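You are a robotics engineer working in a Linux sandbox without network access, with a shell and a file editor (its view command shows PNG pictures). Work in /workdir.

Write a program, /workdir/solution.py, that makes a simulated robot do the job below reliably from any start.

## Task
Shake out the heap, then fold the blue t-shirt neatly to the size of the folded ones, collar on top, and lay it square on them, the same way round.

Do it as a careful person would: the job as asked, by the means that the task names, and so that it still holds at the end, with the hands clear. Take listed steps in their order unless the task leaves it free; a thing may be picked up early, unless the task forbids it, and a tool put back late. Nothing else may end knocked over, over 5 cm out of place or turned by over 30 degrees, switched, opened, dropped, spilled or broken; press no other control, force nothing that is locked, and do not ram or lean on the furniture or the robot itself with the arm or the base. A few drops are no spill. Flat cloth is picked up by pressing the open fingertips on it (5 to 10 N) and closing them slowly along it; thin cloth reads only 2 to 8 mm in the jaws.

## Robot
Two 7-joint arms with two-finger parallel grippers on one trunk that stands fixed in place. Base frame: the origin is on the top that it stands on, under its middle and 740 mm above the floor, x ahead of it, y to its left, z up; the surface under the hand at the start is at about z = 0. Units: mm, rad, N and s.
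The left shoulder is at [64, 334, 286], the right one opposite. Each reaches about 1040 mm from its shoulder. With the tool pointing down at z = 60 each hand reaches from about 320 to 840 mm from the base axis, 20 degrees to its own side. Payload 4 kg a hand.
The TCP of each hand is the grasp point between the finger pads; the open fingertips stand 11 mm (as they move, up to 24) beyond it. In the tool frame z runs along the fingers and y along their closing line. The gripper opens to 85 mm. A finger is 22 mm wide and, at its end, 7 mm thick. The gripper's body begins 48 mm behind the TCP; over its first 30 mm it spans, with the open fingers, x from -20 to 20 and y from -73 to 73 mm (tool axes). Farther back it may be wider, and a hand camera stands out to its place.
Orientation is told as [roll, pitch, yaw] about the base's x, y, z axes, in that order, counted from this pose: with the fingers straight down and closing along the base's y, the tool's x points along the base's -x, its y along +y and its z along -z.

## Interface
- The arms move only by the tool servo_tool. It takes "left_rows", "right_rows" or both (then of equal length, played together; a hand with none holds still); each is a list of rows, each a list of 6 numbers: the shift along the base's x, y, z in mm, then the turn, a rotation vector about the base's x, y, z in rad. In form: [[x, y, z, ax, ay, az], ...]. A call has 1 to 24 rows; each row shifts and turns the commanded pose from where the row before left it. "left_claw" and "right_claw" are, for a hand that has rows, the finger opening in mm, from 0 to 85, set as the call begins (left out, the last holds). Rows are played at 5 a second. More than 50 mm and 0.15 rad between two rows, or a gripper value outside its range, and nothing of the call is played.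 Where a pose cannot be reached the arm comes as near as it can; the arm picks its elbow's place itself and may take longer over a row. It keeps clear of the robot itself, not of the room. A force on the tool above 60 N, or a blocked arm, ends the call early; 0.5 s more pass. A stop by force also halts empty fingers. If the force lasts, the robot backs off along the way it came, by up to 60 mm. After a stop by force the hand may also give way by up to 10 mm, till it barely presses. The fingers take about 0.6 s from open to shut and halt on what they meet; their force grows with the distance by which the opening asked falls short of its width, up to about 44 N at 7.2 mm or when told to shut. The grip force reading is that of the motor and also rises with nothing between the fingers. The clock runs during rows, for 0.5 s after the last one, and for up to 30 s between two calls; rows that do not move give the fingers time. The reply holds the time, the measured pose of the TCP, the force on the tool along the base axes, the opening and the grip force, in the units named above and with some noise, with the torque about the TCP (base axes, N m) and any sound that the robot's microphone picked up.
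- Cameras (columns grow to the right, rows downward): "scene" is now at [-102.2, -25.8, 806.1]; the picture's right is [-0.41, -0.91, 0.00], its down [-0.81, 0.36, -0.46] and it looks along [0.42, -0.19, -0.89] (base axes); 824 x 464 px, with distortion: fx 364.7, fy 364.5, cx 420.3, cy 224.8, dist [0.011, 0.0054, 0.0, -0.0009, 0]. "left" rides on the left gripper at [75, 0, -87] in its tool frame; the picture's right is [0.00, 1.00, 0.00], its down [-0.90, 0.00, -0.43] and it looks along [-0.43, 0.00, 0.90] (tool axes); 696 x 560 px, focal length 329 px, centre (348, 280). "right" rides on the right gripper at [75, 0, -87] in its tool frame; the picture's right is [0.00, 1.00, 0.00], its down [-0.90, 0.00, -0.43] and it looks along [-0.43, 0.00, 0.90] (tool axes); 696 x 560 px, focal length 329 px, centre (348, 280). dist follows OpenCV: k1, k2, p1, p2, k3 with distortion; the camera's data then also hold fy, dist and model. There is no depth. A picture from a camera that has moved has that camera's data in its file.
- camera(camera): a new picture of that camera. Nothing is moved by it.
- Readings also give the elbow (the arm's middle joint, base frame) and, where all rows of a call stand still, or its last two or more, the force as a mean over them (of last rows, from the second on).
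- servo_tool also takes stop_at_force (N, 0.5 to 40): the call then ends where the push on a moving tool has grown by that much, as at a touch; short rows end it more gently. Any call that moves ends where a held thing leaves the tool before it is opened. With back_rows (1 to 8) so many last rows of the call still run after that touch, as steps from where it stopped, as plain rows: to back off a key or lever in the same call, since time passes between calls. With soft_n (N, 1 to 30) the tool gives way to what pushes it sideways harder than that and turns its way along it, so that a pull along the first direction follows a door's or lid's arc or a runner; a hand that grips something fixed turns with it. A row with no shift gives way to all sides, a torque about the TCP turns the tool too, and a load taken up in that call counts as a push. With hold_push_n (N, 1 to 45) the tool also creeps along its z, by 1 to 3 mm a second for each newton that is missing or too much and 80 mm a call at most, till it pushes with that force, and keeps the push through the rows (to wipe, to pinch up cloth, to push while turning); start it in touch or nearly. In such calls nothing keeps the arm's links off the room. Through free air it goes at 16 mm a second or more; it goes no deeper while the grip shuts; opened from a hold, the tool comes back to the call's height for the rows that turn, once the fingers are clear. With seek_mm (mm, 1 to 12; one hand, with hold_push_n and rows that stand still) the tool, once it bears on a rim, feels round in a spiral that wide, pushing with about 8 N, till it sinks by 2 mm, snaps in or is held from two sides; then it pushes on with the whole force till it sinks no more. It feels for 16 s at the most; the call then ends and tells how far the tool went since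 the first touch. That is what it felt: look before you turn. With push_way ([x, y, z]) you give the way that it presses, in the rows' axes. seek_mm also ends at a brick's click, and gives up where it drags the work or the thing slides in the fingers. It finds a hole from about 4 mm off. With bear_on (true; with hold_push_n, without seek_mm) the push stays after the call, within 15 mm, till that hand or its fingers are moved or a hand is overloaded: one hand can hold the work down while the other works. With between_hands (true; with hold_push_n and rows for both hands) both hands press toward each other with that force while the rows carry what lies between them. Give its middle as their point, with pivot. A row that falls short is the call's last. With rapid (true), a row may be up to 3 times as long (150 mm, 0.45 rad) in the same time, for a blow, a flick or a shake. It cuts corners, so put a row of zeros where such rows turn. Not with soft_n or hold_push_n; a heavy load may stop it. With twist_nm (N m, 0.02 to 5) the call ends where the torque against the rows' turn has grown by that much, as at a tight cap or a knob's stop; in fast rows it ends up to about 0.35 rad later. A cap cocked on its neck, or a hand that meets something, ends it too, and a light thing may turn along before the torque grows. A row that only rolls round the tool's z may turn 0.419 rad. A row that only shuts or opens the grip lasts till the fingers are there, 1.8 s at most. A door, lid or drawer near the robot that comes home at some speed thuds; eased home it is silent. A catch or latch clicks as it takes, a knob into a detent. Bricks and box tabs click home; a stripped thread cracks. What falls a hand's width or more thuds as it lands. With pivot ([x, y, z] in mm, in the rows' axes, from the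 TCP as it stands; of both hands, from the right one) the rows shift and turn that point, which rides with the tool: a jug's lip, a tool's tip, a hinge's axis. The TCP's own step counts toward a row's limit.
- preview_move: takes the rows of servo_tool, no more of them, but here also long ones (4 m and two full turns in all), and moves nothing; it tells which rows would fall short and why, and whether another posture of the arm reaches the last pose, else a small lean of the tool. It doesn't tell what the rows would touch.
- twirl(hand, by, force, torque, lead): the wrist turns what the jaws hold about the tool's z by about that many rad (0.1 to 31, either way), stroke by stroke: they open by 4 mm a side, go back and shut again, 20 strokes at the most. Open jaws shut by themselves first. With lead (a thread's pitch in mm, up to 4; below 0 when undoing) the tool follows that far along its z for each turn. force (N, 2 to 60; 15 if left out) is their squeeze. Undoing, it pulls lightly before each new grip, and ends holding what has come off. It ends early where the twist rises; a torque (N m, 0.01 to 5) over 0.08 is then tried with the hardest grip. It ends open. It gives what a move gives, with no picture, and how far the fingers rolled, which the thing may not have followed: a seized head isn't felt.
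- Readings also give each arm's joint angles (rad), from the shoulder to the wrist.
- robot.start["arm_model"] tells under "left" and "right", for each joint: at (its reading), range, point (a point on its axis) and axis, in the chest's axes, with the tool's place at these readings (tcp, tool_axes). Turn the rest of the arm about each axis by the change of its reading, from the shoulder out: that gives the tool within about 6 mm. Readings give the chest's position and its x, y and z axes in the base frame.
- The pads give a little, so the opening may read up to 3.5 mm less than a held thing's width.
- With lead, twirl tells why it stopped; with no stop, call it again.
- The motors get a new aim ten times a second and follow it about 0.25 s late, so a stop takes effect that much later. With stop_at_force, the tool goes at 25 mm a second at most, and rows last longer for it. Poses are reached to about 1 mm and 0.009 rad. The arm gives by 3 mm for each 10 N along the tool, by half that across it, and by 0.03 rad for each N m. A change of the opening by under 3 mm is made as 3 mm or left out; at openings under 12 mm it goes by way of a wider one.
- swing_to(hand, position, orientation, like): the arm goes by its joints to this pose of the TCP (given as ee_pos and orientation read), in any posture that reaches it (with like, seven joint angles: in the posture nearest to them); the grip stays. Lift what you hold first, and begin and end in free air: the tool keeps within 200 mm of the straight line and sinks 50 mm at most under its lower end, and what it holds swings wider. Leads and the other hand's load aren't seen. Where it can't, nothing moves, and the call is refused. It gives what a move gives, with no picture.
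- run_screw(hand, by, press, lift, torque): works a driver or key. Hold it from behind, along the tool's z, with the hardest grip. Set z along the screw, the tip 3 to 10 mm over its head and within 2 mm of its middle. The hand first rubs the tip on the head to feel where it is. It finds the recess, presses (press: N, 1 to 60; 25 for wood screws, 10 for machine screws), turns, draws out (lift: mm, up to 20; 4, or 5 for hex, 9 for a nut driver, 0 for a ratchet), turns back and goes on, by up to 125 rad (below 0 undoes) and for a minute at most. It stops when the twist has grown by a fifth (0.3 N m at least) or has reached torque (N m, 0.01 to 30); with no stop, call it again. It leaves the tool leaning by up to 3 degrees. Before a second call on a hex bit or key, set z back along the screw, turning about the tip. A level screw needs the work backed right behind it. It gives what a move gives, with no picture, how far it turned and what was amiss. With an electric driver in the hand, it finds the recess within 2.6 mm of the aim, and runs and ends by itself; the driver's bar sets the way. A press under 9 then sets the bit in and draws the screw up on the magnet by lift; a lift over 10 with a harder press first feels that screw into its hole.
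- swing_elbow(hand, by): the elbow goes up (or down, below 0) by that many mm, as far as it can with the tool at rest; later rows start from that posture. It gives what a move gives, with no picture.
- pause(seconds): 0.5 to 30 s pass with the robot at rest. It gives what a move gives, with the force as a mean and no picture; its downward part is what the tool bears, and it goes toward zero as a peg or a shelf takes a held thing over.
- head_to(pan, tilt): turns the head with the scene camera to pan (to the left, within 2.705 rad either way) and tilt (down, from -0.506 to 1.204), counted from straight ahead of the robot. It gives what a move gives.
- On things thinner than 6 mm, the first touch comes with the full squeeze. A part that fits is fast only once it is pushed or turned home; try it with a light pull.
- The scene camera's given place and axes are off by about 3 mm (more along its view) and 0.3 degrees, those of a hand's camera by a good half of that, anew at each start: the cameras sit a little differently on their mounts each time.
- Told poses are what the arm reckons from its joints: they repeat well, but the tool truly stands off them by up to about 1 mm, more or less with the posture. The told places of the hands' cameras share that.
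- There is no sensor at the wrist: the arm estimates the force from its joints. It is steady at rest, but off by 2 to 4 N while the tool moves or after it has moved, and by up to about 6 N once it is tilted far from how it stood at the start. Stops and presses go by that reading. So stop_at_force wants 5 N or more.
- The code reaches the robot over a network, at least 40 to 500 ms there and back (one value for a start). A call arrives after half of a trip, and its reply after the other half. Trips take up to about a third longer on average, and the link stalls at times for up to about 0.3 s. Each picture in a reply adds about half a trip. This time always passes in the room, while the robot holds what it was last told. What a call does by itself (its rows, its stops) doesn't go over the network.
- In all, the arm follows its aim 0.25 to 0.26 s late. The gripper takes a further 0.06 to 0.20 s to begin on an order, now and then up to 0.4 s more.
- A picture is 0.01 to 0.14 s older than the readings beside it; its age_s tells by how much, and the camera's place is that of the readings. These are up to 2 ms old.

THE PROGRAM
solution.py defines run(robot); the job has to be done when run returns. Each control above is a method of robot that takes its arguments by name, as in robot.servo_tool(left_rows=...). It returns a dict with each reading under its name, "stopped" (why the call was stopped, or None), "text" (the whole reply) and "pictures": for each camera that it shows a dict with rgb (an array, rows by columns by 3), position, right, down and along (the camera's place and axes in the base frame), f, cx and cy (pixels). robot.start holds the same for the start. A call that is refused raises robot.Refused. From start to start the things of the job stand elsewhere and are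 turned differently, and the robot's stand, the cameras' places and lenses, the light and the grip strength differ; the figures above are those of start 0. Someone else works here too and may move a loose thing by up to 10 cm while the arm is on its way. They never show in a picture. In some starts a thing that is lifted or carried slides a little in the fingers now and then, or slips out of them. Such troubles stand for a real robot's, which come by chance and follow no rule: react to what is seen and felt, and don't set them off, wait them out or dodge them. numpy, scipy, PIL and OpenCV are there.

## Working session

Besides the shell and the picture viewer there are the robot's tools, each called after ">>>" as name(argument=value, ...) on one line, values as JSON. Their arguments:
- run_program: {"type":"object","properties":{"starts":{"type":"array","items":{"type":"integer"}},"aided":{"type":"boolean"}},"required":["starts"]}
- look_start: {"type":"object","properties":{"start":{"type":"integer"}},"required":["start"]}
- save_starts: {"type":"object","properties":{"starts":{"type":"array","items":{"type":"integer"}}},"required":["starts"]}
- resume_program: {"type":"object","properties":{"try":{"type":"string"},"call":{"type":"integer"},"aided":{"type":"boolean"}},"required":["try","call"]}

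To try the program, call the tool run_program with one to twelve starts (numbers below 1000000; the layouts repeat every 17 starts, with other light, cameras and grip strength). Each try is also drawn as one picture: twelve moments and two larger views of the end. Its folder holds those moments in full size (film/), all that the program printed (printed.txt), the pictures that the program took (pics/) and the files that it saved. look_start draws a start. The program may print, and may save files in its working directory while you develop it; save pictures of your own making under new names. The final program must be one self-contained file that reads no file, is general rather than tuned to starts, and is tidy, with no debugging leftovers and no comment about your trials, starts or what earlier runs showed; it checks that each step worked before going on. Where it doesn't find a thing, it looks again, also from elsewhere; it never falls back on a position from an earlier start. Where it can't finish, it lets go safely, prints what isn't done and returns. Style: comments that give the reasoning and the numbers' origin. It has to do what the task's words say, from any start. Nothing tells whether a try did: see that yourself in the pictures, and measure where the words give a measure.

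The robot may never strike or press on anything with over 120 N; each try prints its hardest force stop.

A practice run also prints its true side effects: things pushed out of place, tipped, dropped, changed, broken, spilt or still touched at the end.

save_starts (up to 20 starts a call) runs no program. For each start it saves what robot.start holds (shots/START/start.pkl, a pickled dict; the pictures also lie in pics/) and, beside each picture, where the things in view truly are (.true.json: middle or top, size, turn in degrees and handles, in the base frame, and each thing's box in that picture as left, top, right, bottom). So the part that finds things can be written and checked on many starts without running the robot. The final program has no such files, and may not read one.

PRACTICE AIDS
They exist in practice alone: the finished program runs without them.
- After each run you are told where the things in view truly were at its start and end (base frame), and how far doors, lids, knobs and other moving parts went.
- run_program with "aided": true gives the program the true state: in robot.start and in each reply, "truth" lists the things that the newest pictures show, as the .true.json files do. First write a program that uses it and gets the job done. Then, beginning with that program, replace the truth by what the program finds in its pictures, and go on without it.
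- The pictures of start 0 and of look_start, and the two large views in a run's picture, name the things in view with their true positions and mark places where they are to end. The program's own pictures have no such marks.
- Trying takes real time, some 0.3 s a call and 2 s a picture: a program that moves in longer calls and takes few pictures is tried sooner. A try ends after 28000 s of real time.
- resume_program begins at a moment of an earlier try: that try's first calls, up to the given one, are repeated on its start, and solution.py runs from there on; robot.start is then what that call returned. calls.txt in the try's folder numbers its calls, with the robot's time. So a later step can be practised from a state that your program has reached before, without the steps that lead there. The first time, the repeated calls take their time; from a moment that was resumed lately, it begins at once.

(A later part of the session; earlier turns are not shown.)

View /tmp/m0.png

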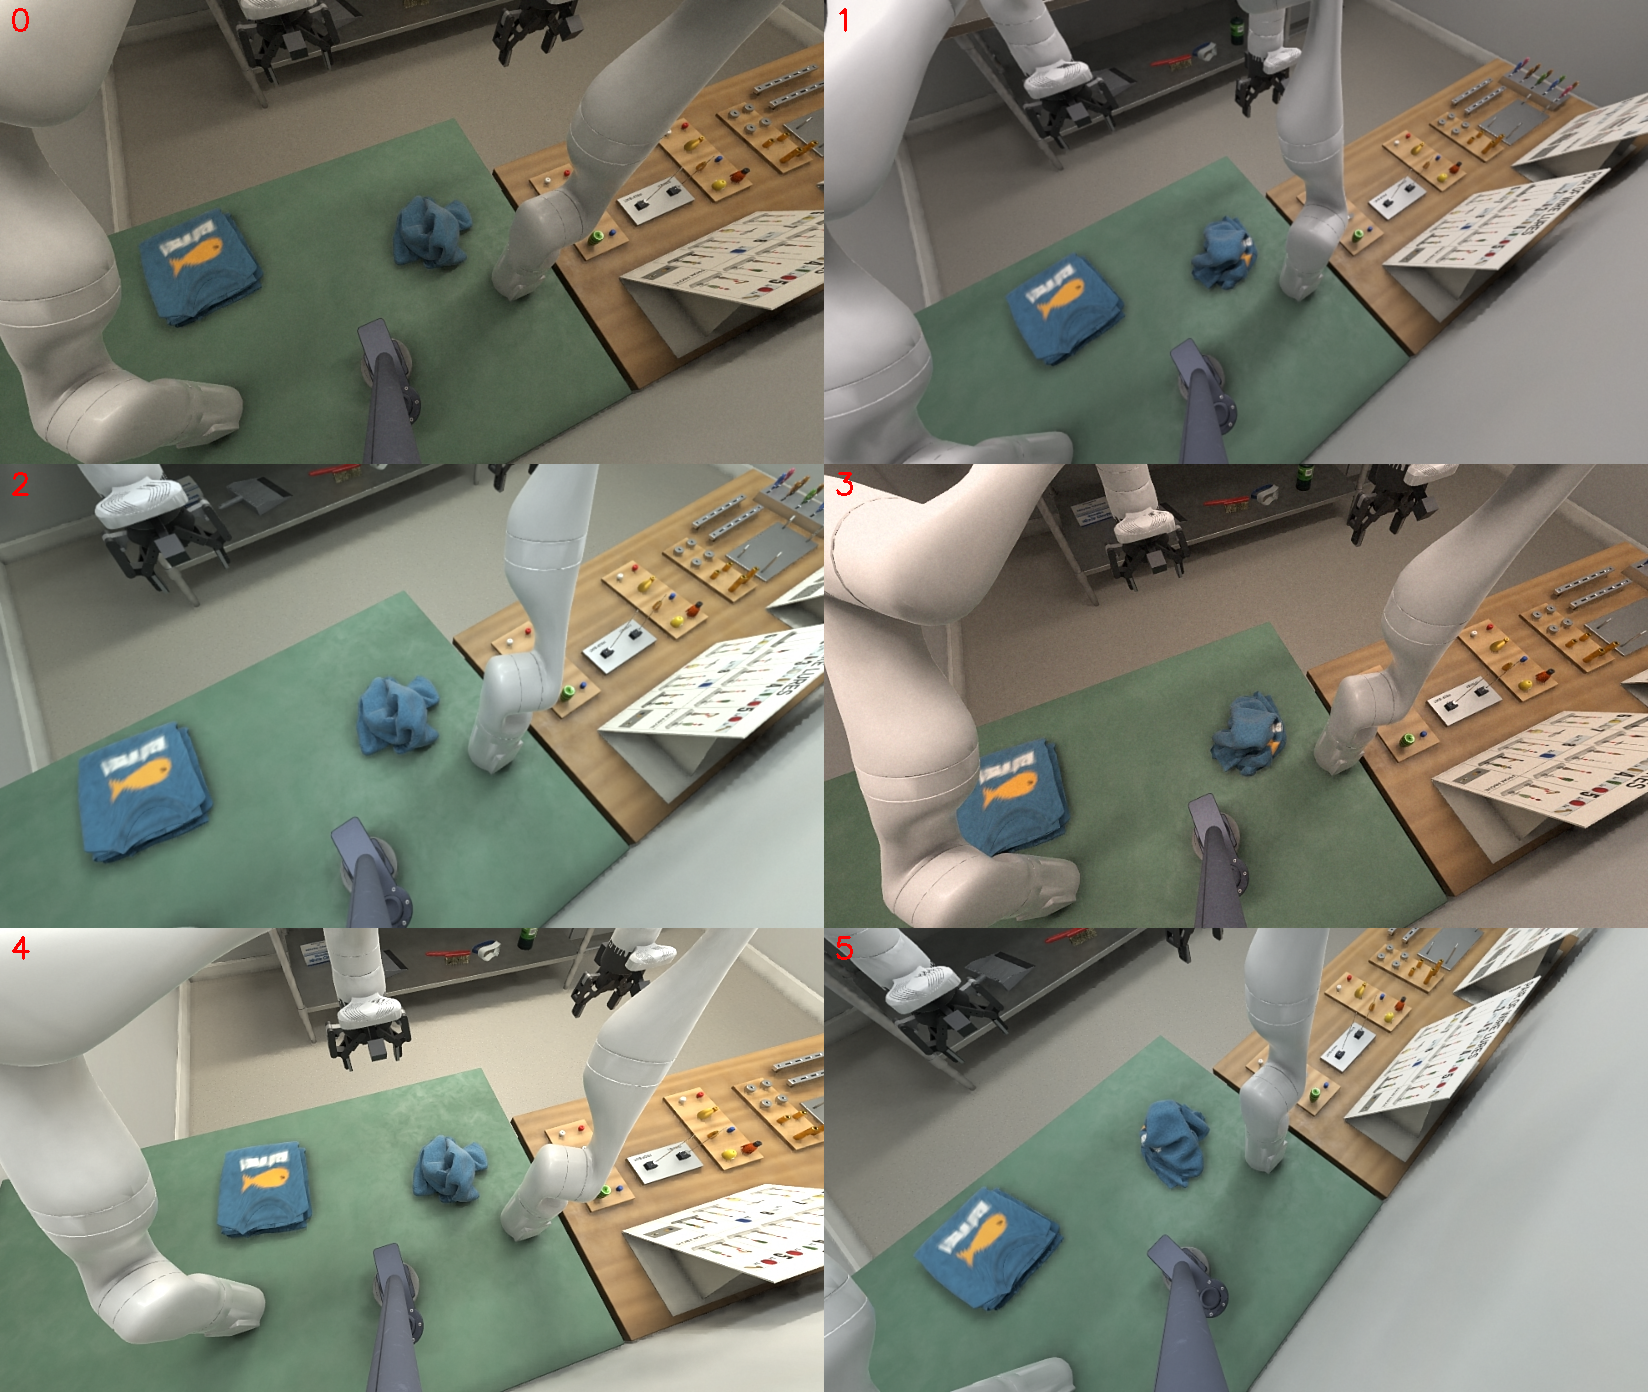

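View /tmp/m1.png

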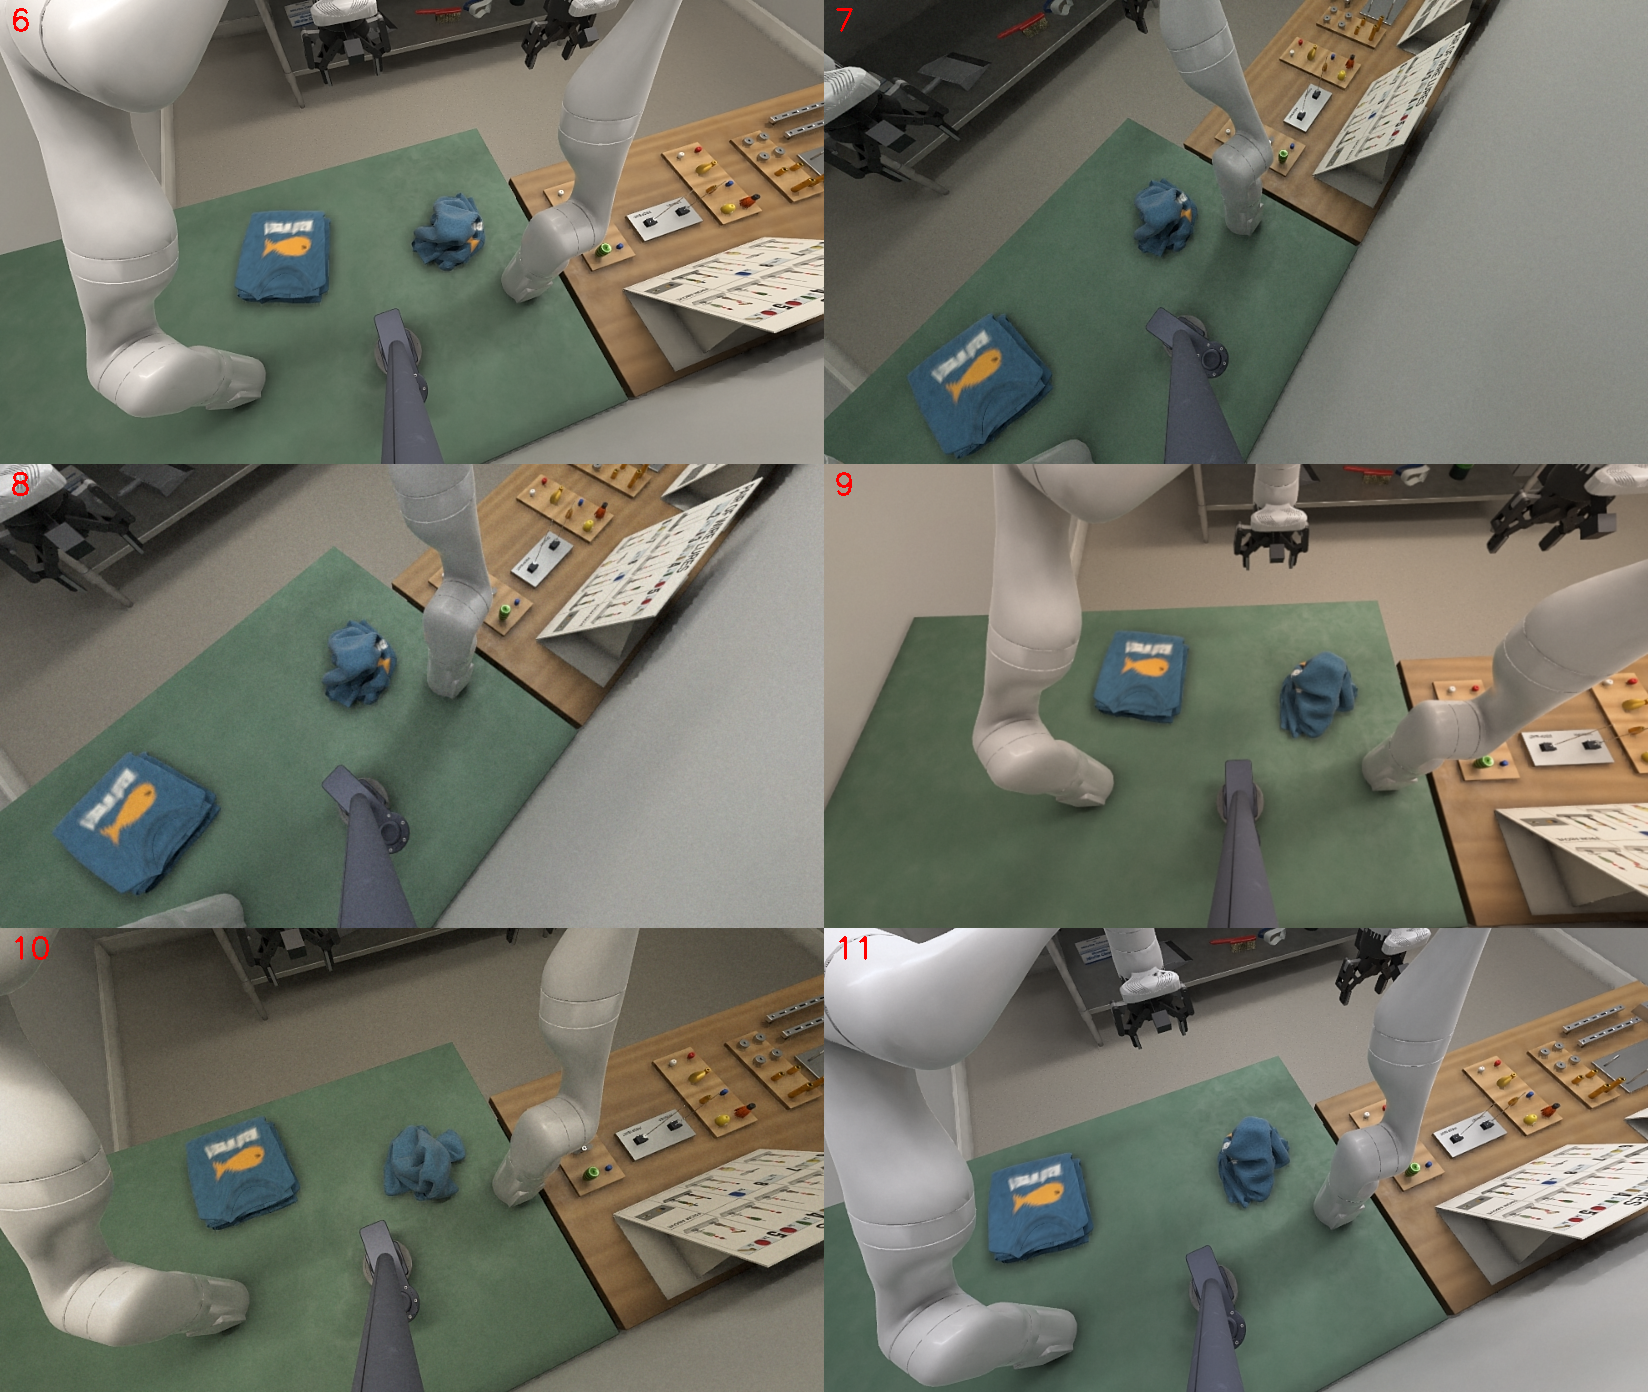

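View /tmp/m2.png

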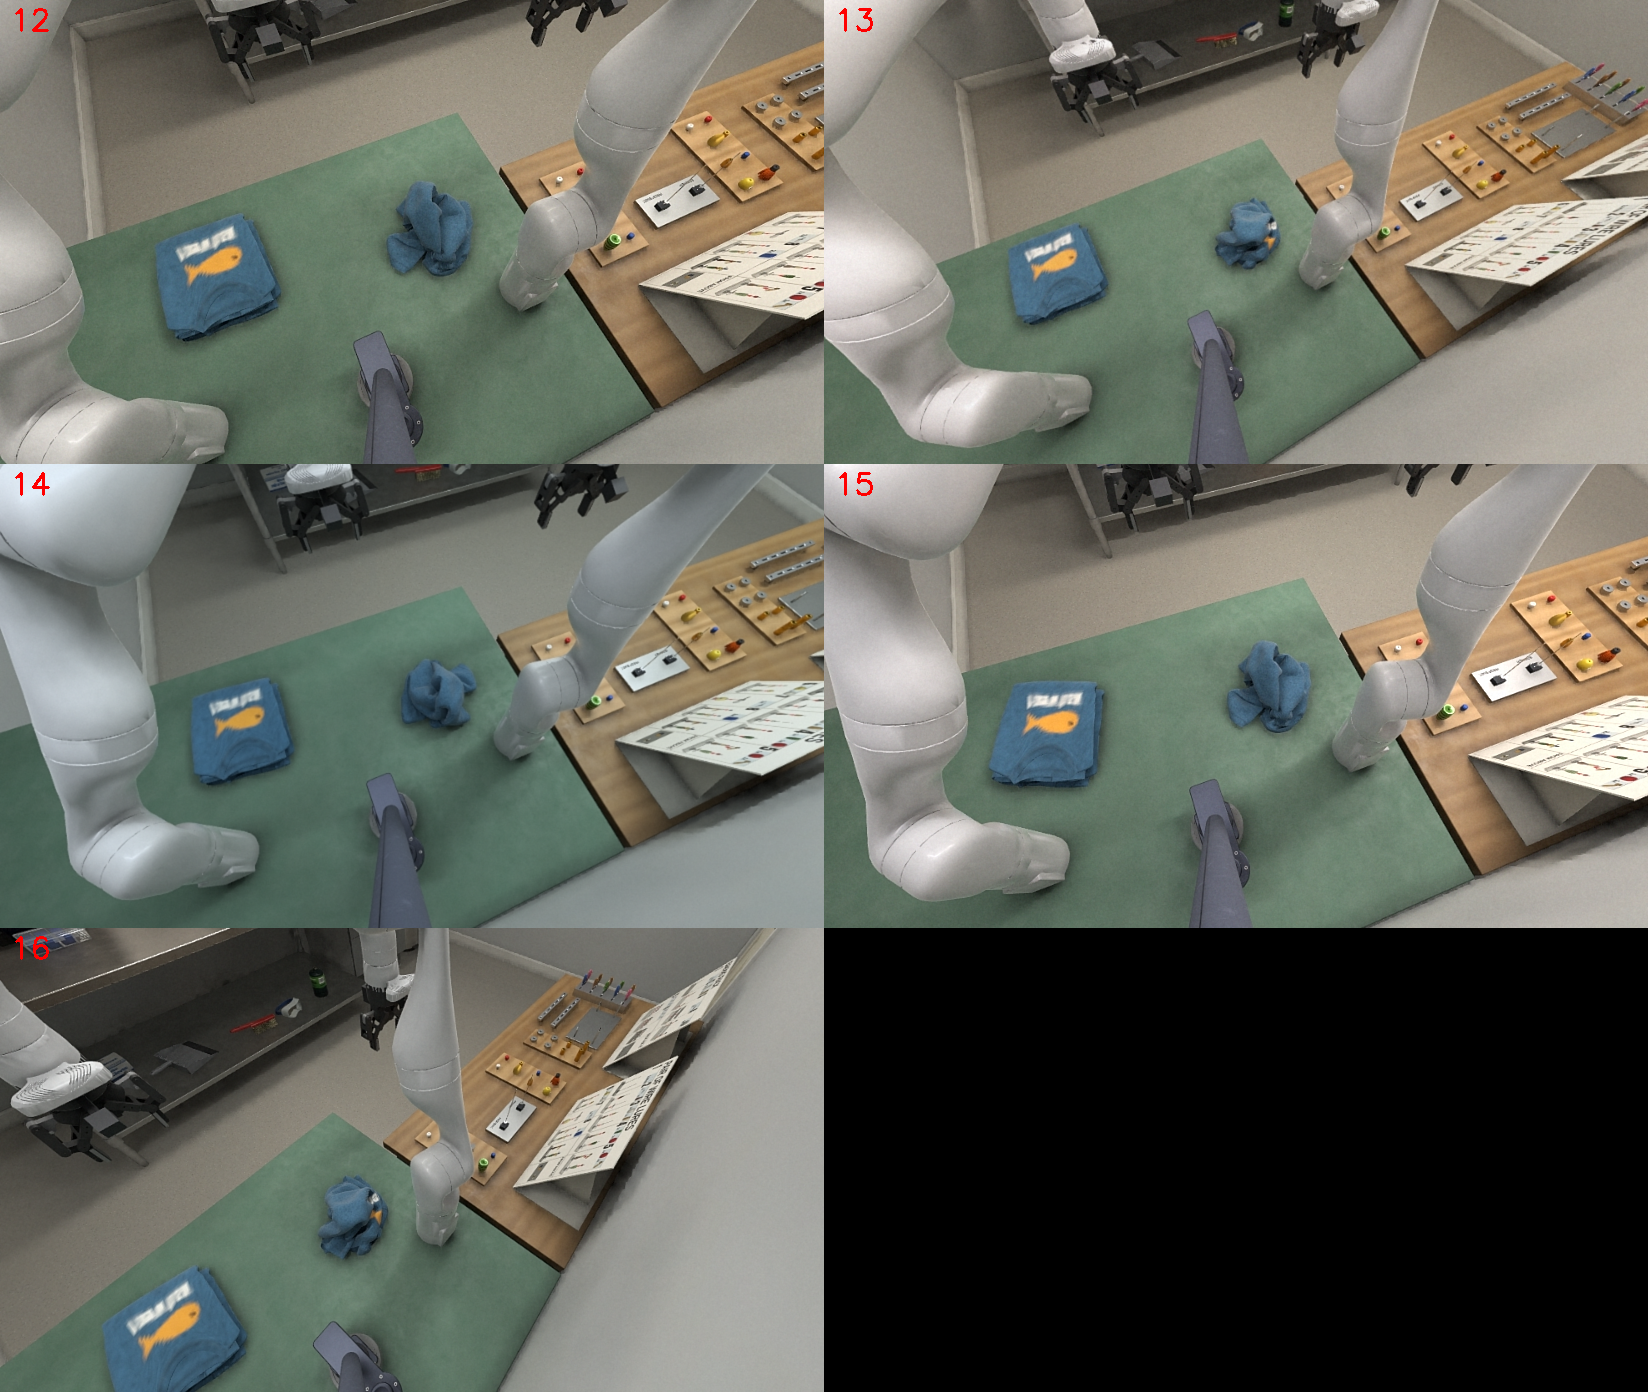

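```bash
cd /workdir; mkdir -p dev; cat > dev/geo.py <<'E'
import numpy as np, cv2
def project(p,P):
    P=np.asarray(P,float); d=P-np.asarray(p['position'])
    z=d@np.asarray(p['along']); x=d@np.asarray(p['right'])/z; y=d@np.asarray(p['down'])/z
    if 'dist' in p and p['dist'] is not None:
        k1,k2,p1,p2,k3=p['dist']; r2=x*x+y*y; k=1+k1*r2+k2*r2**2+k3*r2**3
        x,y=x*k+2*p1*x*y+p2*(r2+2*x*x), y*k+p1*(r2+2*y*y)+2*p2*x*y
    u=p['cx']+p['f']*x; v=p['cy']+p.get('fy',p['f'])*y
    u=np.where(z>0,u,-1e4)
    return np.stack([u,v],-1)
def ortho(p,x0=-400,x1=600,y0=-700,y1=1000,s=1.0,z=0):
    xs=np.arange(x1,x0,-s); ys=np.arange(y1,y0,-s)
    X,Y=np.meshgrid(xs,ys,indexing='ij')
    uv=project(p,np.stack([X,Y,X*0+z],-1)).astype(np.float32)
    return cv2.remap(p['rgb'],uv[...,0],uv[...,1],cv2.INTER_CUBIC)
def grid(im,x0=-400,x1=600,y0=-700,y1=1000,s=1.0,step=100):
    im=im.copy()
    for x in range(int(np.ceil(x0/step))*step,x1+1,step):
        r=int((x1-x)/s); cv2.line(im,(0,r),(8,r),(255,255,0),1); cv2.putText(im,str(x),(10,r+4),0,0.4,(255,255,0),1)
        for y in range(int(np.ceil(y0/step))*step,y1+1,step):
            cv2.circle(im,(int((y1-y)/s),r),1,(255,255,0),-1)
    for y in range(int(np.ceil(y0/step))*step,y1+1,step):
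        c=int((y1-y)/s); cv2.putText(im,str(y),(c-12,12),0,0.4,(255,255,0),1)
    return im
E
python3 -c "
import sys; sys.path.insert(0,'dev')
from geo import *
import pickle,json
for i in range(17):
    t=json.load(open(f'shots/{i}/pics/000_scene.true.json'))
    for th in t['things']:
        if 'shirt' in th['name'] or 'fold' in th['name'] or 'pile' in th['name']: print(i,th)
        elif 'board' in th['name']: print('   ',th['centre'],th['yaw'])
s=pickle.load(open('shots/9/start.pkl','rb'))
cv2.imwrite('/tmp/o.png',grid(ortho(s['pictures']['scene']))[:,:,::-1])
"
```

```text
0 {'name': 'blue t-shirt', 'centre': [231.0, -206.0, 36.0], 'corners': [[341.0, -209.0, 2.0], [203.0, -99.0, 8.0], [142.0, -247.0, 10.0], [273.0, -320.0, 5.0]], 'top_z': 127.0, 'own_corners': [[226.0, -132.0, 1.0], [256.0, -178.0, 2.0], [241.0, -306.0, 1.0], [162.0, -161.0, 5.0]], 'lies_open': 0.17, 'neck': [223.0, -239.0, 52.0], 'box': [393, 196, 473, 269]}
    [150.0, -570.0, 14.0] 90.0
1 {'name': 'blue t-shirt', 'centre': [234.0, -219.0, 36.0], 'corners': [[344.0, -284.0, 6.0], [225.0, -107.0, 2.0], [143.0, -179.0, 2.0], [237.0, -308.0, 4.0]], 'top_z': 126.0, 'own_corners': [[312.0, -222.0, 2.0], [232.0, -244.0, 5.0], [232.0, -120.0, 1.0], [295.0, -290.0, 2.0]], 'lies_open': 0.17, 'neck': [148.0, -165.0, 5.0], 'box': [367, 216, 434, 290]}
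    [150.0, -570.0, 14.0] 90.0
1 {'name': 'folded blue t-shirt', 'centre': [348.0, 193.0, 31.0], 'size': [215.0, 244.0, 21.0], 'yaw': 99.0, 'tilt': 0, 'foot_top_z': [21.0, 41.0], 'box': [181, 252, 296, 365]}
1 {'name': 'folded blue t-shirt', 'centre': [337.0, 181.0, 10.0], 'size': [215.0, 244.0, 21.0], 'yaw': 97.0, 'tilt': 0, 'foot_top_z': [-2.0, 22.0], 'box': [227, 256, 302, 366]}
2 {'name': 'blue t-shirt', 'centre': [231.0, -206.0, 36.0], 'corners': [[341.0, -209.0, 2.0], [203.0, -99.0, 8.0], [142.0, -247.0, 10.0], [273.0, -320.0, 5.0]], 'top_z': 127.0, 'own_corners': [[226.0, -132.0, 1.0], [256.0, -178.0, 2.0], [241.0, -306.0, 1.0], [162.0, -161.0, 5.0]], 'lies_open': 0.17, 'neck': [223.0, -239.0, 52.0], 'box': [356, 211, 439, 291]}
    [150.0, -570.0, 14.0] 90.0
3 {'name': 'blue t-shirt', 'centre': [184.0, -169.0, 36.0], 'corners': [[294.0, -234.0, 6.0], [175.0, -57.0, 2.0], [93.0, -129.0, 2.0], [187.0, -258.0, 4.0]], 'top_z': 126.0, 'own_corners': [[262.0, -172.0, 2.0], [182.0, -194.0, 5.0], [182.0, -70.0, 1.0], [245.0, -240.0, 2.0]], 'lies_open': 0.17, 'neck': [98.0, -115.0, 5.0], 'box': [386, 227, 463, 312]}
    [100.0, -520.0, 14.0] 90.0
4 {'name': 'blue t-shirt', 'centre': [231.0, -206.0, 36.0], 'corners': [[341.0, -209.0, 2.0], [203.0, -99.0, 8.0], [142.0, -247.0, 10.0], [273.0, -320.0, 5.0]], 'top_z': 127.0, 'own_corners': [[226.0, -132.0, 1.0], [256.0, -178.0, 2.0], [241.0, -306.0, 1.0], [162.0, -161.0, 5.0]], 'lies_open': 0.17, 'neck': [223.0, -239.0, 52.0], 'box': [413, 207, 488, 275]}
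    [150.0, -570.0, 14.0] 90.0
4 {'name': 'folded blue t-shirt', 'centre': [329.0, 254.0, 31.0], 'size': [215.0, 244.0, 21.0], 'yaw': 85.0, 'tilt': 0, 'foot_top_z': [21.0, 41.0], 'box': [217, 213, 309, 307]}
5 {'name': 'blue t-shirt', 'centre': [254.0, -202.0, 36.0], 'corners': [[345.0, -241.0, 2.0], [251.0, -112.0, 4.0], [144.0, -136.0, 6.0], [263.0, -313.0, 2.0]], 'top_z': 126.0, 'own_corners': [[176.0, -198.0, 2.0], [256.0, -176.0, 5.0], [256.0, -300.0, 1.0], [193.0, -130.0, 2.0]], 'lies_open': 0.17, 'neck': [340.0, -256.0, 5.0], 'box': [315, 171, 386, 261]}
    [150.0, -570.0, 14.0] 90.0
5 {'name': 'folded blue t-shirt', 'centre': [376.0, 249.0, 31.0], 'size': [215.0, 244.0, 21.0], 'yaw': 101.0, 'tilt': 0, 'foot_top_z': [21.0, 41.0], 'box': [88, 258, 232, 385]}
5 {'name': 'folded blue t-shirt', 'centre': [365.0, 237.0, 10.0], 'size': [215.0, 244.0, 21.0], 'yaw': 99.0, 'tilt': 0, 'foot_top_z': [-2.0, 22.0], 'box': [167, 259, 240, 382]}
6 {'name': 'blue t-shirt', 'centre': [234.0, -219.0, 36.0], 'corners': [[344.0, -284.0, 6.0], [225.0, -107.0, 2.0], [143.0, -179.0, 2.0], [237.0, -308.0, 4.0]], 'top_z': 126.0, 'own_corners': [[312.0, -222.0, 2.0], [232.0, -244.0, 5.0], [232.0, -120.0, 1.0], [295.0, -290.0, 2.0]], 'lies_open': 0.17, 'neck': [148.0, -165.0, 5.0], 'box': [411, 192, 485, 271]}
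    [150.0, -570.0, 14.0] 90.0
7 {'name': 'blue t-shirt', 'centre': [234.0, -219.0, 36.0], 'corners': [[344.0, -284.0, 6.0], [225.0, -107.0, 2.0], [143.0, -179.0, 2.0], [237.0, -308.0, 4.0]], 'top_z': 126.0, 'own_corners': [[312.0, -222.0, 2.0], [232.0, -244.0, 5.0], [232.0, -120.0, 1.0], [295.0, -290.0, 2.0]], 'lies_open': 0.17, 'neck': [148.0, -165.0, 5.0], 'box': [309, 178, 374, 256]}
    [150.0, -570.0, 14.0] 90.0
8 {'name': 'blue t-shirt', 'centre': [234.0, -218.0, 36.0], 'corners': [[344.0, -284.0, 6.0], [225.0, -107.0, 2.0], [143.0, -179.0, 2.0], [237.0, -308.0, 4.0]], 'top_z': 126.0, 'own_corners': [[312.0, -222.0, 2.0], [232.0, -244.0, 5.0], [232.0, -120.0, 1.0], [295.0, -290.0, 2.0]], 'lies_open': 0.17, 'neck': [148.0, -165.0, 5.0], 'box': [321, 155, 397, 244]}
9 {'name': 'blue t-shirt', 'centre': [254.0, -202.0, 36.0], 'corners': [[345.0, -241.0, 2.0], [251.0, -112.0, 4.0], [144.0, -136.0, 6.0], [263.0, -313.0, 2.0]], 'top_z': 126.0, 'own_corners': [[176.0, -198.0, 2.0], [256.0, -176.0, 5.0], [256.0, -300.0, 1.0], [193.0, -130.0, 2.0]], 'lies_open': 0.17, 'neck': [340.0, -255.0, 5.0], 'box': [455, 187, 534, 274]}
9 {'name': 'folded blue t-shirt', 'centre': [332.0, 232.0, 31.0], 'size': [215.0, 244.0, 21.0], 'yaw': 83.0, 'tilt': 0, 'foot_top_z': [21.0, 41.0], 'box': [269, 166, 360, 253]}
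9 {'name': 'folded blue t-shirt', 'centre': [322.0, 235.0, 10.0], 'size': [215.0, 244.0, 21.0], 'yaw': 80.0, 'tilt': 0, 'foot_top_z': [-2.0, 22.0], 'box': [274, 180, 365, 259]}
    [150.0, -570.0, 14.0] 90.0
10 {'name': 'blue t-shirt', 'centre': [181.0, -156.0, 36.0], 'corners': [[291.0, -159.0, 2.0], [153.0, -49.0, 8.0], [92.0, -197.0, 10.0], [223.0, -270.0, 5.0]], 'top_z': 127.0, 'own_corners': [[176.0, -82.0, 1.0], [206.0, -128.0, 2.0], [191.0, -256.0, 1.0], [112.0, -111.0, 5.0]], 'lies_open': 0.17, 'neck': [173.0, -189.0, 52.0], 'box': [384, 197, 465, 273]}
11 {'name': 'blue t-shirt', 'centre': [254.0, -202.0, 36.0], 'corners': [[345.0, -241.0, 2.0], [251.0, -112.0, 4.0], [144.0, -136.0, 6.0], [263.0, -313.0, 2.0]], 'top_z': 126.0, 'own_corners': [[176.0, -198.0, 2.0], [256.0, -176.0, 5.0], [256.0, -300.0, 1.0], [193.0, -130.0, 2.0]], 'lies_open': 0.17, 'neck': [340.0, -256.0, 5.0], 'box': [394, 188, 466, 280]}
    [150.0, -570.0, 14.0] 90.0
12 {'name': 'blue t-shirt', 'centre': [257.0, -214.0, 36.0], 'corners': [[346.0, -173.0, 10.0], [215.0, -100.0, 5.0], [147.0, -211.0, 2.0], [285.0, -321.0, 8.0]], 'top_z': 127.0, 'own_corners': [[262.0, -288.0, 1.0], [232.0, -242.0, 2.0], [247.0, -114.0, 1.0], [326.0, -259.0, 5.0]], 'lies_open': 0.17, 'neck': [265.0, -181.0, 52.0], 'box': [386, 181, 474, 276]}
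    [150.0, -570.0, 14.0] 90.0
13 {'name': 'blue t-shirt', 'centre': [234.0, -219.0, 36.0], 'corners': [[344.0, -284.0, 6.0], [225.0, -107.0, 2.0], [143.0, -179.0, 2.0], [237.0, -308.0, 4.0]], 'top_z': 126.0, 'own_corners': [[312.0, -222.0, 2.0], [232.0, -244.0, 5.0], [232.0, -120.0, 1.0], [295.0, -290.0, 2.0]], 'lies_open': 0.17, 'neck': [148.0, -165.0, 5.0], 'box': [390, 197, 457, 270]}
    [150.0, -570.0, 14.0] 90.0
14 {'name': 'blue t-shirt', 'centre': [231.0, -206.0, 36.0], 'corners': [[341.0, -209.0, 2.0], [203.0, -99.0, 8.0], [142.0, -247.0, 10.0], [273.0, -320.0, 5.0]], 'top_z': 127.0, 'own_corners': [[226.0, -132.0, 1.0], [256.0, -178.0, 2.0], [241.0, -306.0, 1.0], [162.0, -161.0, 5.0]], 'lies_open': 0.17, 'neck': [223.0, -239.0, 52.0], 'box': [401, 195, 477, 264]}
    [150.0, -570.0, 14.0] 90.0
15 {'name': 'blue t-shirt', 'centre': [257.0, -215.0, 36.0], 'corners': [[346.0, -173.0, 10.0], [215.0, -100.0, 5.0], [147.0, -211.0, 2.0], [285.0, -321.0, 8.0]], 'top_z': 127.0, 'own_corners': [[262.0, -288.0, 1.0], [232.0, -242.0, 2.0], [247.0, -114.0, 1.0], [326.0, -259.0, 5.0]], 'lies_open': 0.17, 'neck': [265.0, -181.0, 52.0], 'box': [403, 176, 487, 269]}
    [150.0, -570.0, 14.0] 90.0
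16 {'name': 'blue t-shirt', 'centre': [234.0, -219.0, 36.0], 'corners': [[344.0, -284.0, 6.0], [225.0, -107.0, 2.0], [143.0, -179.0, 2.0], [237.0, -308.0, 4.0]], 'top_z': 126.0, 'own_corners': [[312.0, -222.0, 2.0], [232.0, -244.0, 5.0], [232.0, -120.0, 1.0], [295.0, -290.0, 2.0]], 'lies_open': 0.17, 'neck': [148.0, -165.0, 5.0], 'box': [318, 246, 388, 332]}
    [150.0, -570.0, 14.0] 90.0
16 {'name': 'folded blue t-shirt', 'centre': [329.0, 203.0, 31.0], 'size': [215.0, 244.0, 21.0], 'yaw': 81.0, 'tilt': 0, 'foot_top_z': [21.0, 41.0], 'box': [100, 337, 240, 471]}
16 {'name': 'folded blue t-shirt', 'centre': [319.0, 208.0, 10.0], 'size': [215.0, 244.0, 21.0], 'yaw': 79.0, 'tilt': 0, 'foot_top_z': [-2.0, 22.0], 'box': [180, 339, 248, 469]}
```

View /tmp/o.png

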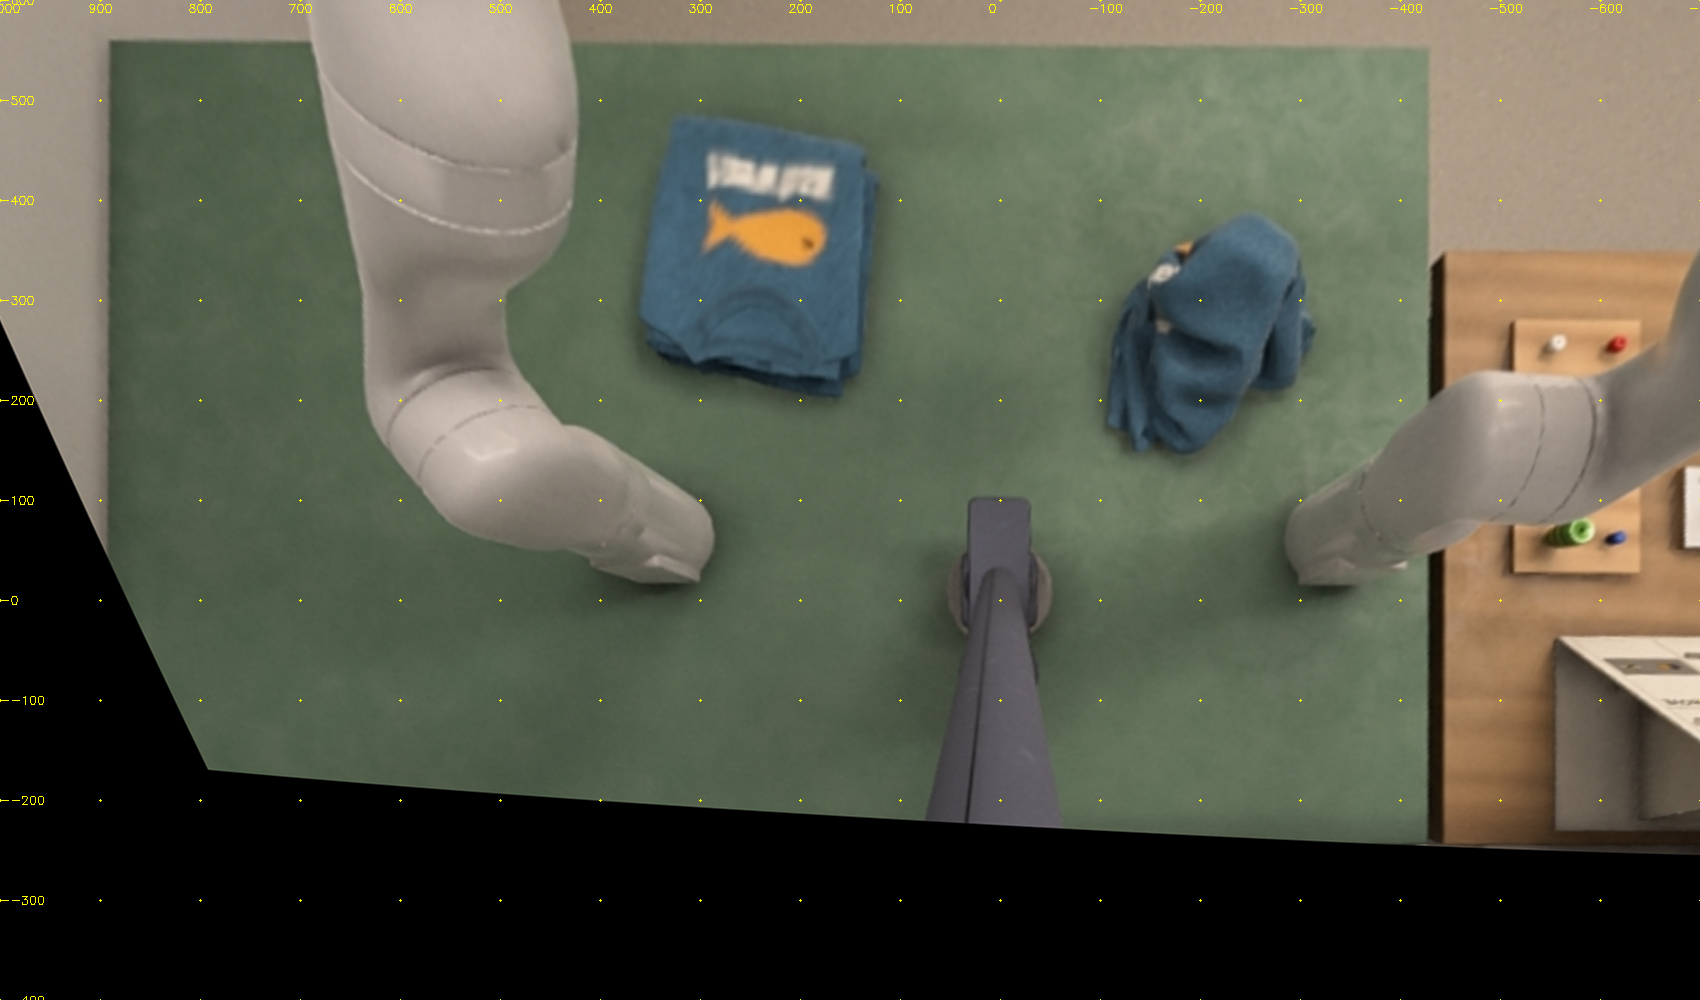

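>>> look_start(start=9)

```text
time_s: 0.0
left_ee_pos: [452.0, -84.3, 259.3]
left_orientation: [0.0, 0.0, 0.0]
left_ft_force: [0.0, 0.0, 0.0]
left_torque: [0.0, 0.0, 0.0]
left_opening: 85.1
left_grip_force: 0.0
left_joint angles: [0.887, 0.665, 0.157, 1.063, -0.098, 1.421, 2.395]
left_elbow: [229.1, 132.0, 616.0]
right_ee_pos: [364.0, -509.2, 365.2]
right_orientation: [0.0, 0.0, -0.002]
right_ft_force: [0.0, 0.0, 0.0]
right_torque: [0.0, 0.0, 0.0]
right_opening: 85.1
right_grip_force: 0.0
right_joint angles: [-0.068, 0.093, 0.525, 1.585, -0.045, 1.477, -2.548]
right_elbow: [101.0, -339.1, 705.0]
chest position: [-0.0, -0.1, 285.9]
chest axes: [[1.0, 0.0, 0.0], [0.0, 1.0, 0.0], [0.0, 0.0, 1.0]]
head pan, tilt: [-0.054, 1.124]
pictures: runs/002_start9/pics/000_scene.png, runs/002_start9/pics/000_right.png, runs/002_start9/pics/000_left.png
```

```bash
cd /workdir; which gcc g++ cc clang tcc rustc go; cat > dev/base.py <<'E'
import time, pickle
import numpy as np, cv2
from scipy.spatial.transform import Rotation as Rot, Slerp
R0=np.diag([-1.,1.,-1.])
def rpy(r=0,p=0,y=0): return Rot.from_euler('xyz',[r,p,y]).as_matrix()@R0
class Bot:
    def __init__(s,robot):
        s.r=robot; s.last=robot.start; s.n=0
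        s.cmd={h:s.pose(h) for h in('left','right')}
    def pose(s,h): return np.array(s.last[h+'_ee_pos'],float), rpy(*s.last[h+'_orientation'])
    def note(s,rep,tag=''):
        s.last=rep if 'left_ee_pos' in rep else s.last
        print(tag,'t',rep.get('time_s'),'real %.0f'%(time.time()-T0),'stop',rep.get('stopped'),list((rep.get('pictures') or {}).keys()))
        for h in('left','right'):
            if h+'_ee_pos' in rep: print('    ',h,rep[h+'_ee_pos'],rep[h+'_orientation'],'F',rep[h+'_ft_force'],'open',rep[h+'_opening'],rep[h+'_grip_force'])
        for t in rep.get('truth') or []:
            if t['name']=='blue t-shirt': print('     truth',t)
        return rep
    def path(s,left=None,right=None,claw={},step=45.,tag='',**kw):
        """left/right: list of (pos,R) waypoints, equal length"""
        W={h:w for h,w in(('left',left),('right',right)) if w is not None}
        cur={h:s.pose(h) for h in W}
        rows={h:[] for h in W}
        for i in range(len(next(iter(W.values())))):
            n=1; D={}
            for h in W:
                p,R=W[h][i]; R=cur[h][1] if R is None else R
                dp=np.array(p,float)-cur[h][0]; dr=Rot.from_matrix(R@cur[h][1].T).as_rotvec()
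                D[h]=(dp,dr); cur[h]=(np.array(p,float),R)
                n=max(n,int(np.ceil(np.linalg.norm(dp)/step)),int(np.ceil(np.linalg.norm(dr)/(0.42 if kw.get('rapid') else 0.14))))
            for h in W: rows[h]+=[list(map(float,np.r_[D[h][0],D[h][1]]/n))]*n
        N=len(next(iter(rows.values())))
        for k in range(0,N,24):
            a={h+'_rows':rows[h][k:k+24] for h in W}
            a.update({h+'_claw':c for h,c in claw.items()})
            rep=s.note(s.r.servo_tool(**a,**kw),tag)
            if rep['stopped']: print(rep['text']); break
        return rep
    def go(s,h,p,R=None,claw=None,**kw):
        return s.path(**{h:[(p,R)]},claw={} if claw is None else {h:claw},**kw)
    def grip(s,h,c,n=3,**kw):
        return s.note(s.r.servo_tool(**{h+'_rows':[[0]*6]*n,h+'_claw':c},**kw),'grip')
    def snap(s,c,tag=None):
        rep=s.note(s.r.camera(camera=c),'cam '+c)
        p=rep['pictures'][c]; s.n+=1
        pickle.dump(dict(p,truth=rep.get('truth')),open(f'p{s.n:02d}_{c}.pkl','wb'))
        return p
    def head(s,p,t): return s.note(s.r.head_to(pan=p,tilt=t),'head')
T0=time.time()
E
cat > dev/e1.py <<'E'
def run(robot):
    b=Bot(robot)
    rep=b.head(0,1.1); print(rep['text'])
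    rep=b.go('left',[380,230,220],rpy(0,0.3,0)); print(rep['text'])
    b.snap('left')
    rep=b.go('left',[400,400,350],rpy(0,0,0))
    b.go('right',[231,-206,200],rpy())
    b.snap('right')
    rep=b.go('right',[231,-206,70],claw=85); print(rep['text'])
    rep=b.grip('right',0,4); print(rep['text'])
    b.go('right',[300,-150,400])
    b.go('right',[400,-100,700])
    b.head(-0.1,0.6)
    b.snap('scene')
    b.go('left',[400,400,400],rpy(-1.2,0,0))
    b.snap('left')
E
cat dev/base.py dev/e1.py > solution.py
```

```text
which: no gcc in (/usr/local/sbin:/usr/local/bin:/usr/sbin:/usr/bin:/sbin:/bin)
which: no g++ in (/usr/local/sbin:/usr/local/bin:/usr/sbin:/usr/bin:/sbin:/bin)
which: no cc in (/usr/local/sbin:/usr/local/bin:/usr/sbin:/usr/bin:/sbin:/bin)
which: no clang in (/usr/local/sbin:/usr/local/bin:/usr/sbin:/usr/bin:/sbin:/bin)
which: no tcc in (/usr/local/sbin:/usr/local/bin:/usr/sbin:/usr/bin:/sbin:/bin)
which: no rustc in (/usr/local/sbin:/usr/local/bin:/usr/sbin:/usr/bin:/sbin:/bin)
which: no go in (/usr/local/sbin:/usr/local/bin:/usr/sbin:/usr/bin:/sbin:/bin)
```

>>> run_program(starts=[0], aided=true)

```text
start 0: the program ran to its end; ended at 26 s after 14 calls; force stops 0; side effects: shop tee is still touched; picture: runs/003_start0/film.png
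truly, at the start (base frame, mm): blue t-shirt middle [231.0, -206.0, 36.0], its own corners (two of the hem, then the upper outer ends) [[226.0, -132.0, 1.0], [256.0, -178.0, 2.0], [241.0, -306.0, 1.0], [162.0, -161.0, 5.0]], the middle of its top edge [223.0, -239.0, 52.0], 17% lying open; white bead middle [245.0, -540.0, 23.0], turned 90.0 degrees; red bead middle [245.0, -600.0, 23.0], turned 90.0 degrees; lure propeller middle [183.0, -570.0, 26.0], turned 90.0 degrees; lure parts board middle [150.0, -570.0, 14.0], turned 90.0 degrees; striped lure body middle [57.0, -540.0, 36.0], turned 90.0 degrees
truly, at the end (base frame, mm): blue t-shirt middle [328.0, -136.0, 406.0], its own corners (two of the hem, then the upper outer ends) [[380.0, -78.0, 267.0], [366.0, -111.0, 292.0], [317.0, -191.0, 342.0], [304.0, -123.0, 291.0]], the middle of its top edge [323.0, -169.0, 440.0], 13% lying open; folded blue t-shirt middle [379.0, 307.0, 31.0], turned 100.0 degrees; folded blue t-shirt middle [368.0, 295.0, 10.0], turned 98.0 degrees
0, -183.0, 355.0]}
 t 21.1 real 66 stop None []
     left [400.3, 399.3, 350.9] [0.003, 0.0, 0.0] F [1.1, 1.5, -0.2] open 85.0 0.1
     right [326.9, -136.5, 484.0] [0.0, 0.0, -0.002] F [-0.1, -0.7, 0.7] open 9.4 43.5
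     truth {'name': 'blue t-shirt', 'centre': [327.0, -136.0, 405.0], 'corners': [[395.0, -72.0, 278.0], [267.0, -92.0, 433.0], [232.0, -197.0, 356.0], [417.0, -214.0, 350.0]], 'top_z': 516.0, 'own_corners': [[379.0, -79.0, 266.0], [365.0, -112.0, 292.0], [316.0, -192.0, 342.0], [303.0, -123.0, 291.0]], 'lies_open': 0.13, 'neck': [323.0, -169.0, 440.0]}
head t 22.7 real 74 stop None []
     left [400.2, 399.4, 350.9] [0.003, 0.0, 0.0] F [1.1, 1.5, -0.1] open 85.0 0.0
     right [326.9, -136.4, 483.8] [0.0, 0.0, -0.002] F [-0.1, -0.8, 0.6] open 9.4 43.6
     truth {'name': 'blue t-shirt', 'centre': [327.0, -136.0, 405.0], 'corners': [[396.0, -70.0, 278.0], [258.0, -100.0, 434.0], [231.0, -197.0, 356.0], [418.0, -213.0, 350.0]], 'top_z': 516.0, 'own_corners': [[380.0, -78.0, 266.0], [366.0, -111.0, 291.0], [316.0, -191.0, 342.0], [302.0, -123.0, 291.0]], 'lies_open': 0.13, 'neck': [323.0, -168.0, 440.0]}
cam scene t None real 77 stop None ['scene']
     truth {'name': 'blue t-shirt', 'centre': [327.0, -136.0, 405.0], 'corners': [[396.0, -70.0, 278.0], [258.0, -100.0, 434.0], [231.0, -197.0, 356.0], [418.0, -212.0, 350.0]], 'top_z': 516.0, 'own_corners': [[379.0, -77.0, 266.0], [366.0, -110.0, 291.0], [316.0, -191.0, 342.0], [302.0, -122.0, 291.0]], 'lies_open': 0.13, 'neck': [323.0, -168.0, 440.0]}
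 t 25.8 real 93 stop None []
     left [400.1, 400.2, 400.3] [-1.194, -0.002, 0.004] F [2.9, 2.9, 1.2] open 85.0 0.1
     right [327.0, -136.8, 484.1] [0.0, -0.005, -0.002] F [-0.4, -0.8, 0.3] open 9.4 43.8
     truth {'name': 'blue t-shirt', 'centre': [328.0, -136.0, 406.0], 'corners': [[397.0, -70.0, 279.0], [259.0, -100.0, 434.0], [232.0, -197.0, 355.0], [419.0, -213.0, 351.0]], 'top_z': 516.0, 'own_corners': [[380.0, -77.0, 267.0], [366.0, -111.0, 292.0], [317.0, -191.0, 342.0], [303.0, -123.0, 292.0]], 'lies_open': 0.13, 'neck': [323.0, -169.0, 440.0]}
cam left t None real 96 stop None ['left']
     truth {'name': 'blue t-shirt', 'centre': [328.0, -136.0, 406.0], 'corners': [[397.0, -70.0, 279.0], [259.0, -100.0, 434.0], [232.0, -197.0, 355.0], [419.0, -213.0, 351.0]], 'top_z': 516.0, 'own_corners': [[380.0, -77.0, 267.0], [366.0, -111.0, 292.0], [317.0, -191.0, 342.0], [304.0, -123.0, 292.0]], 'lies_open': 0.13, 'neck': [323.0, -169.0, 440.0]}
```

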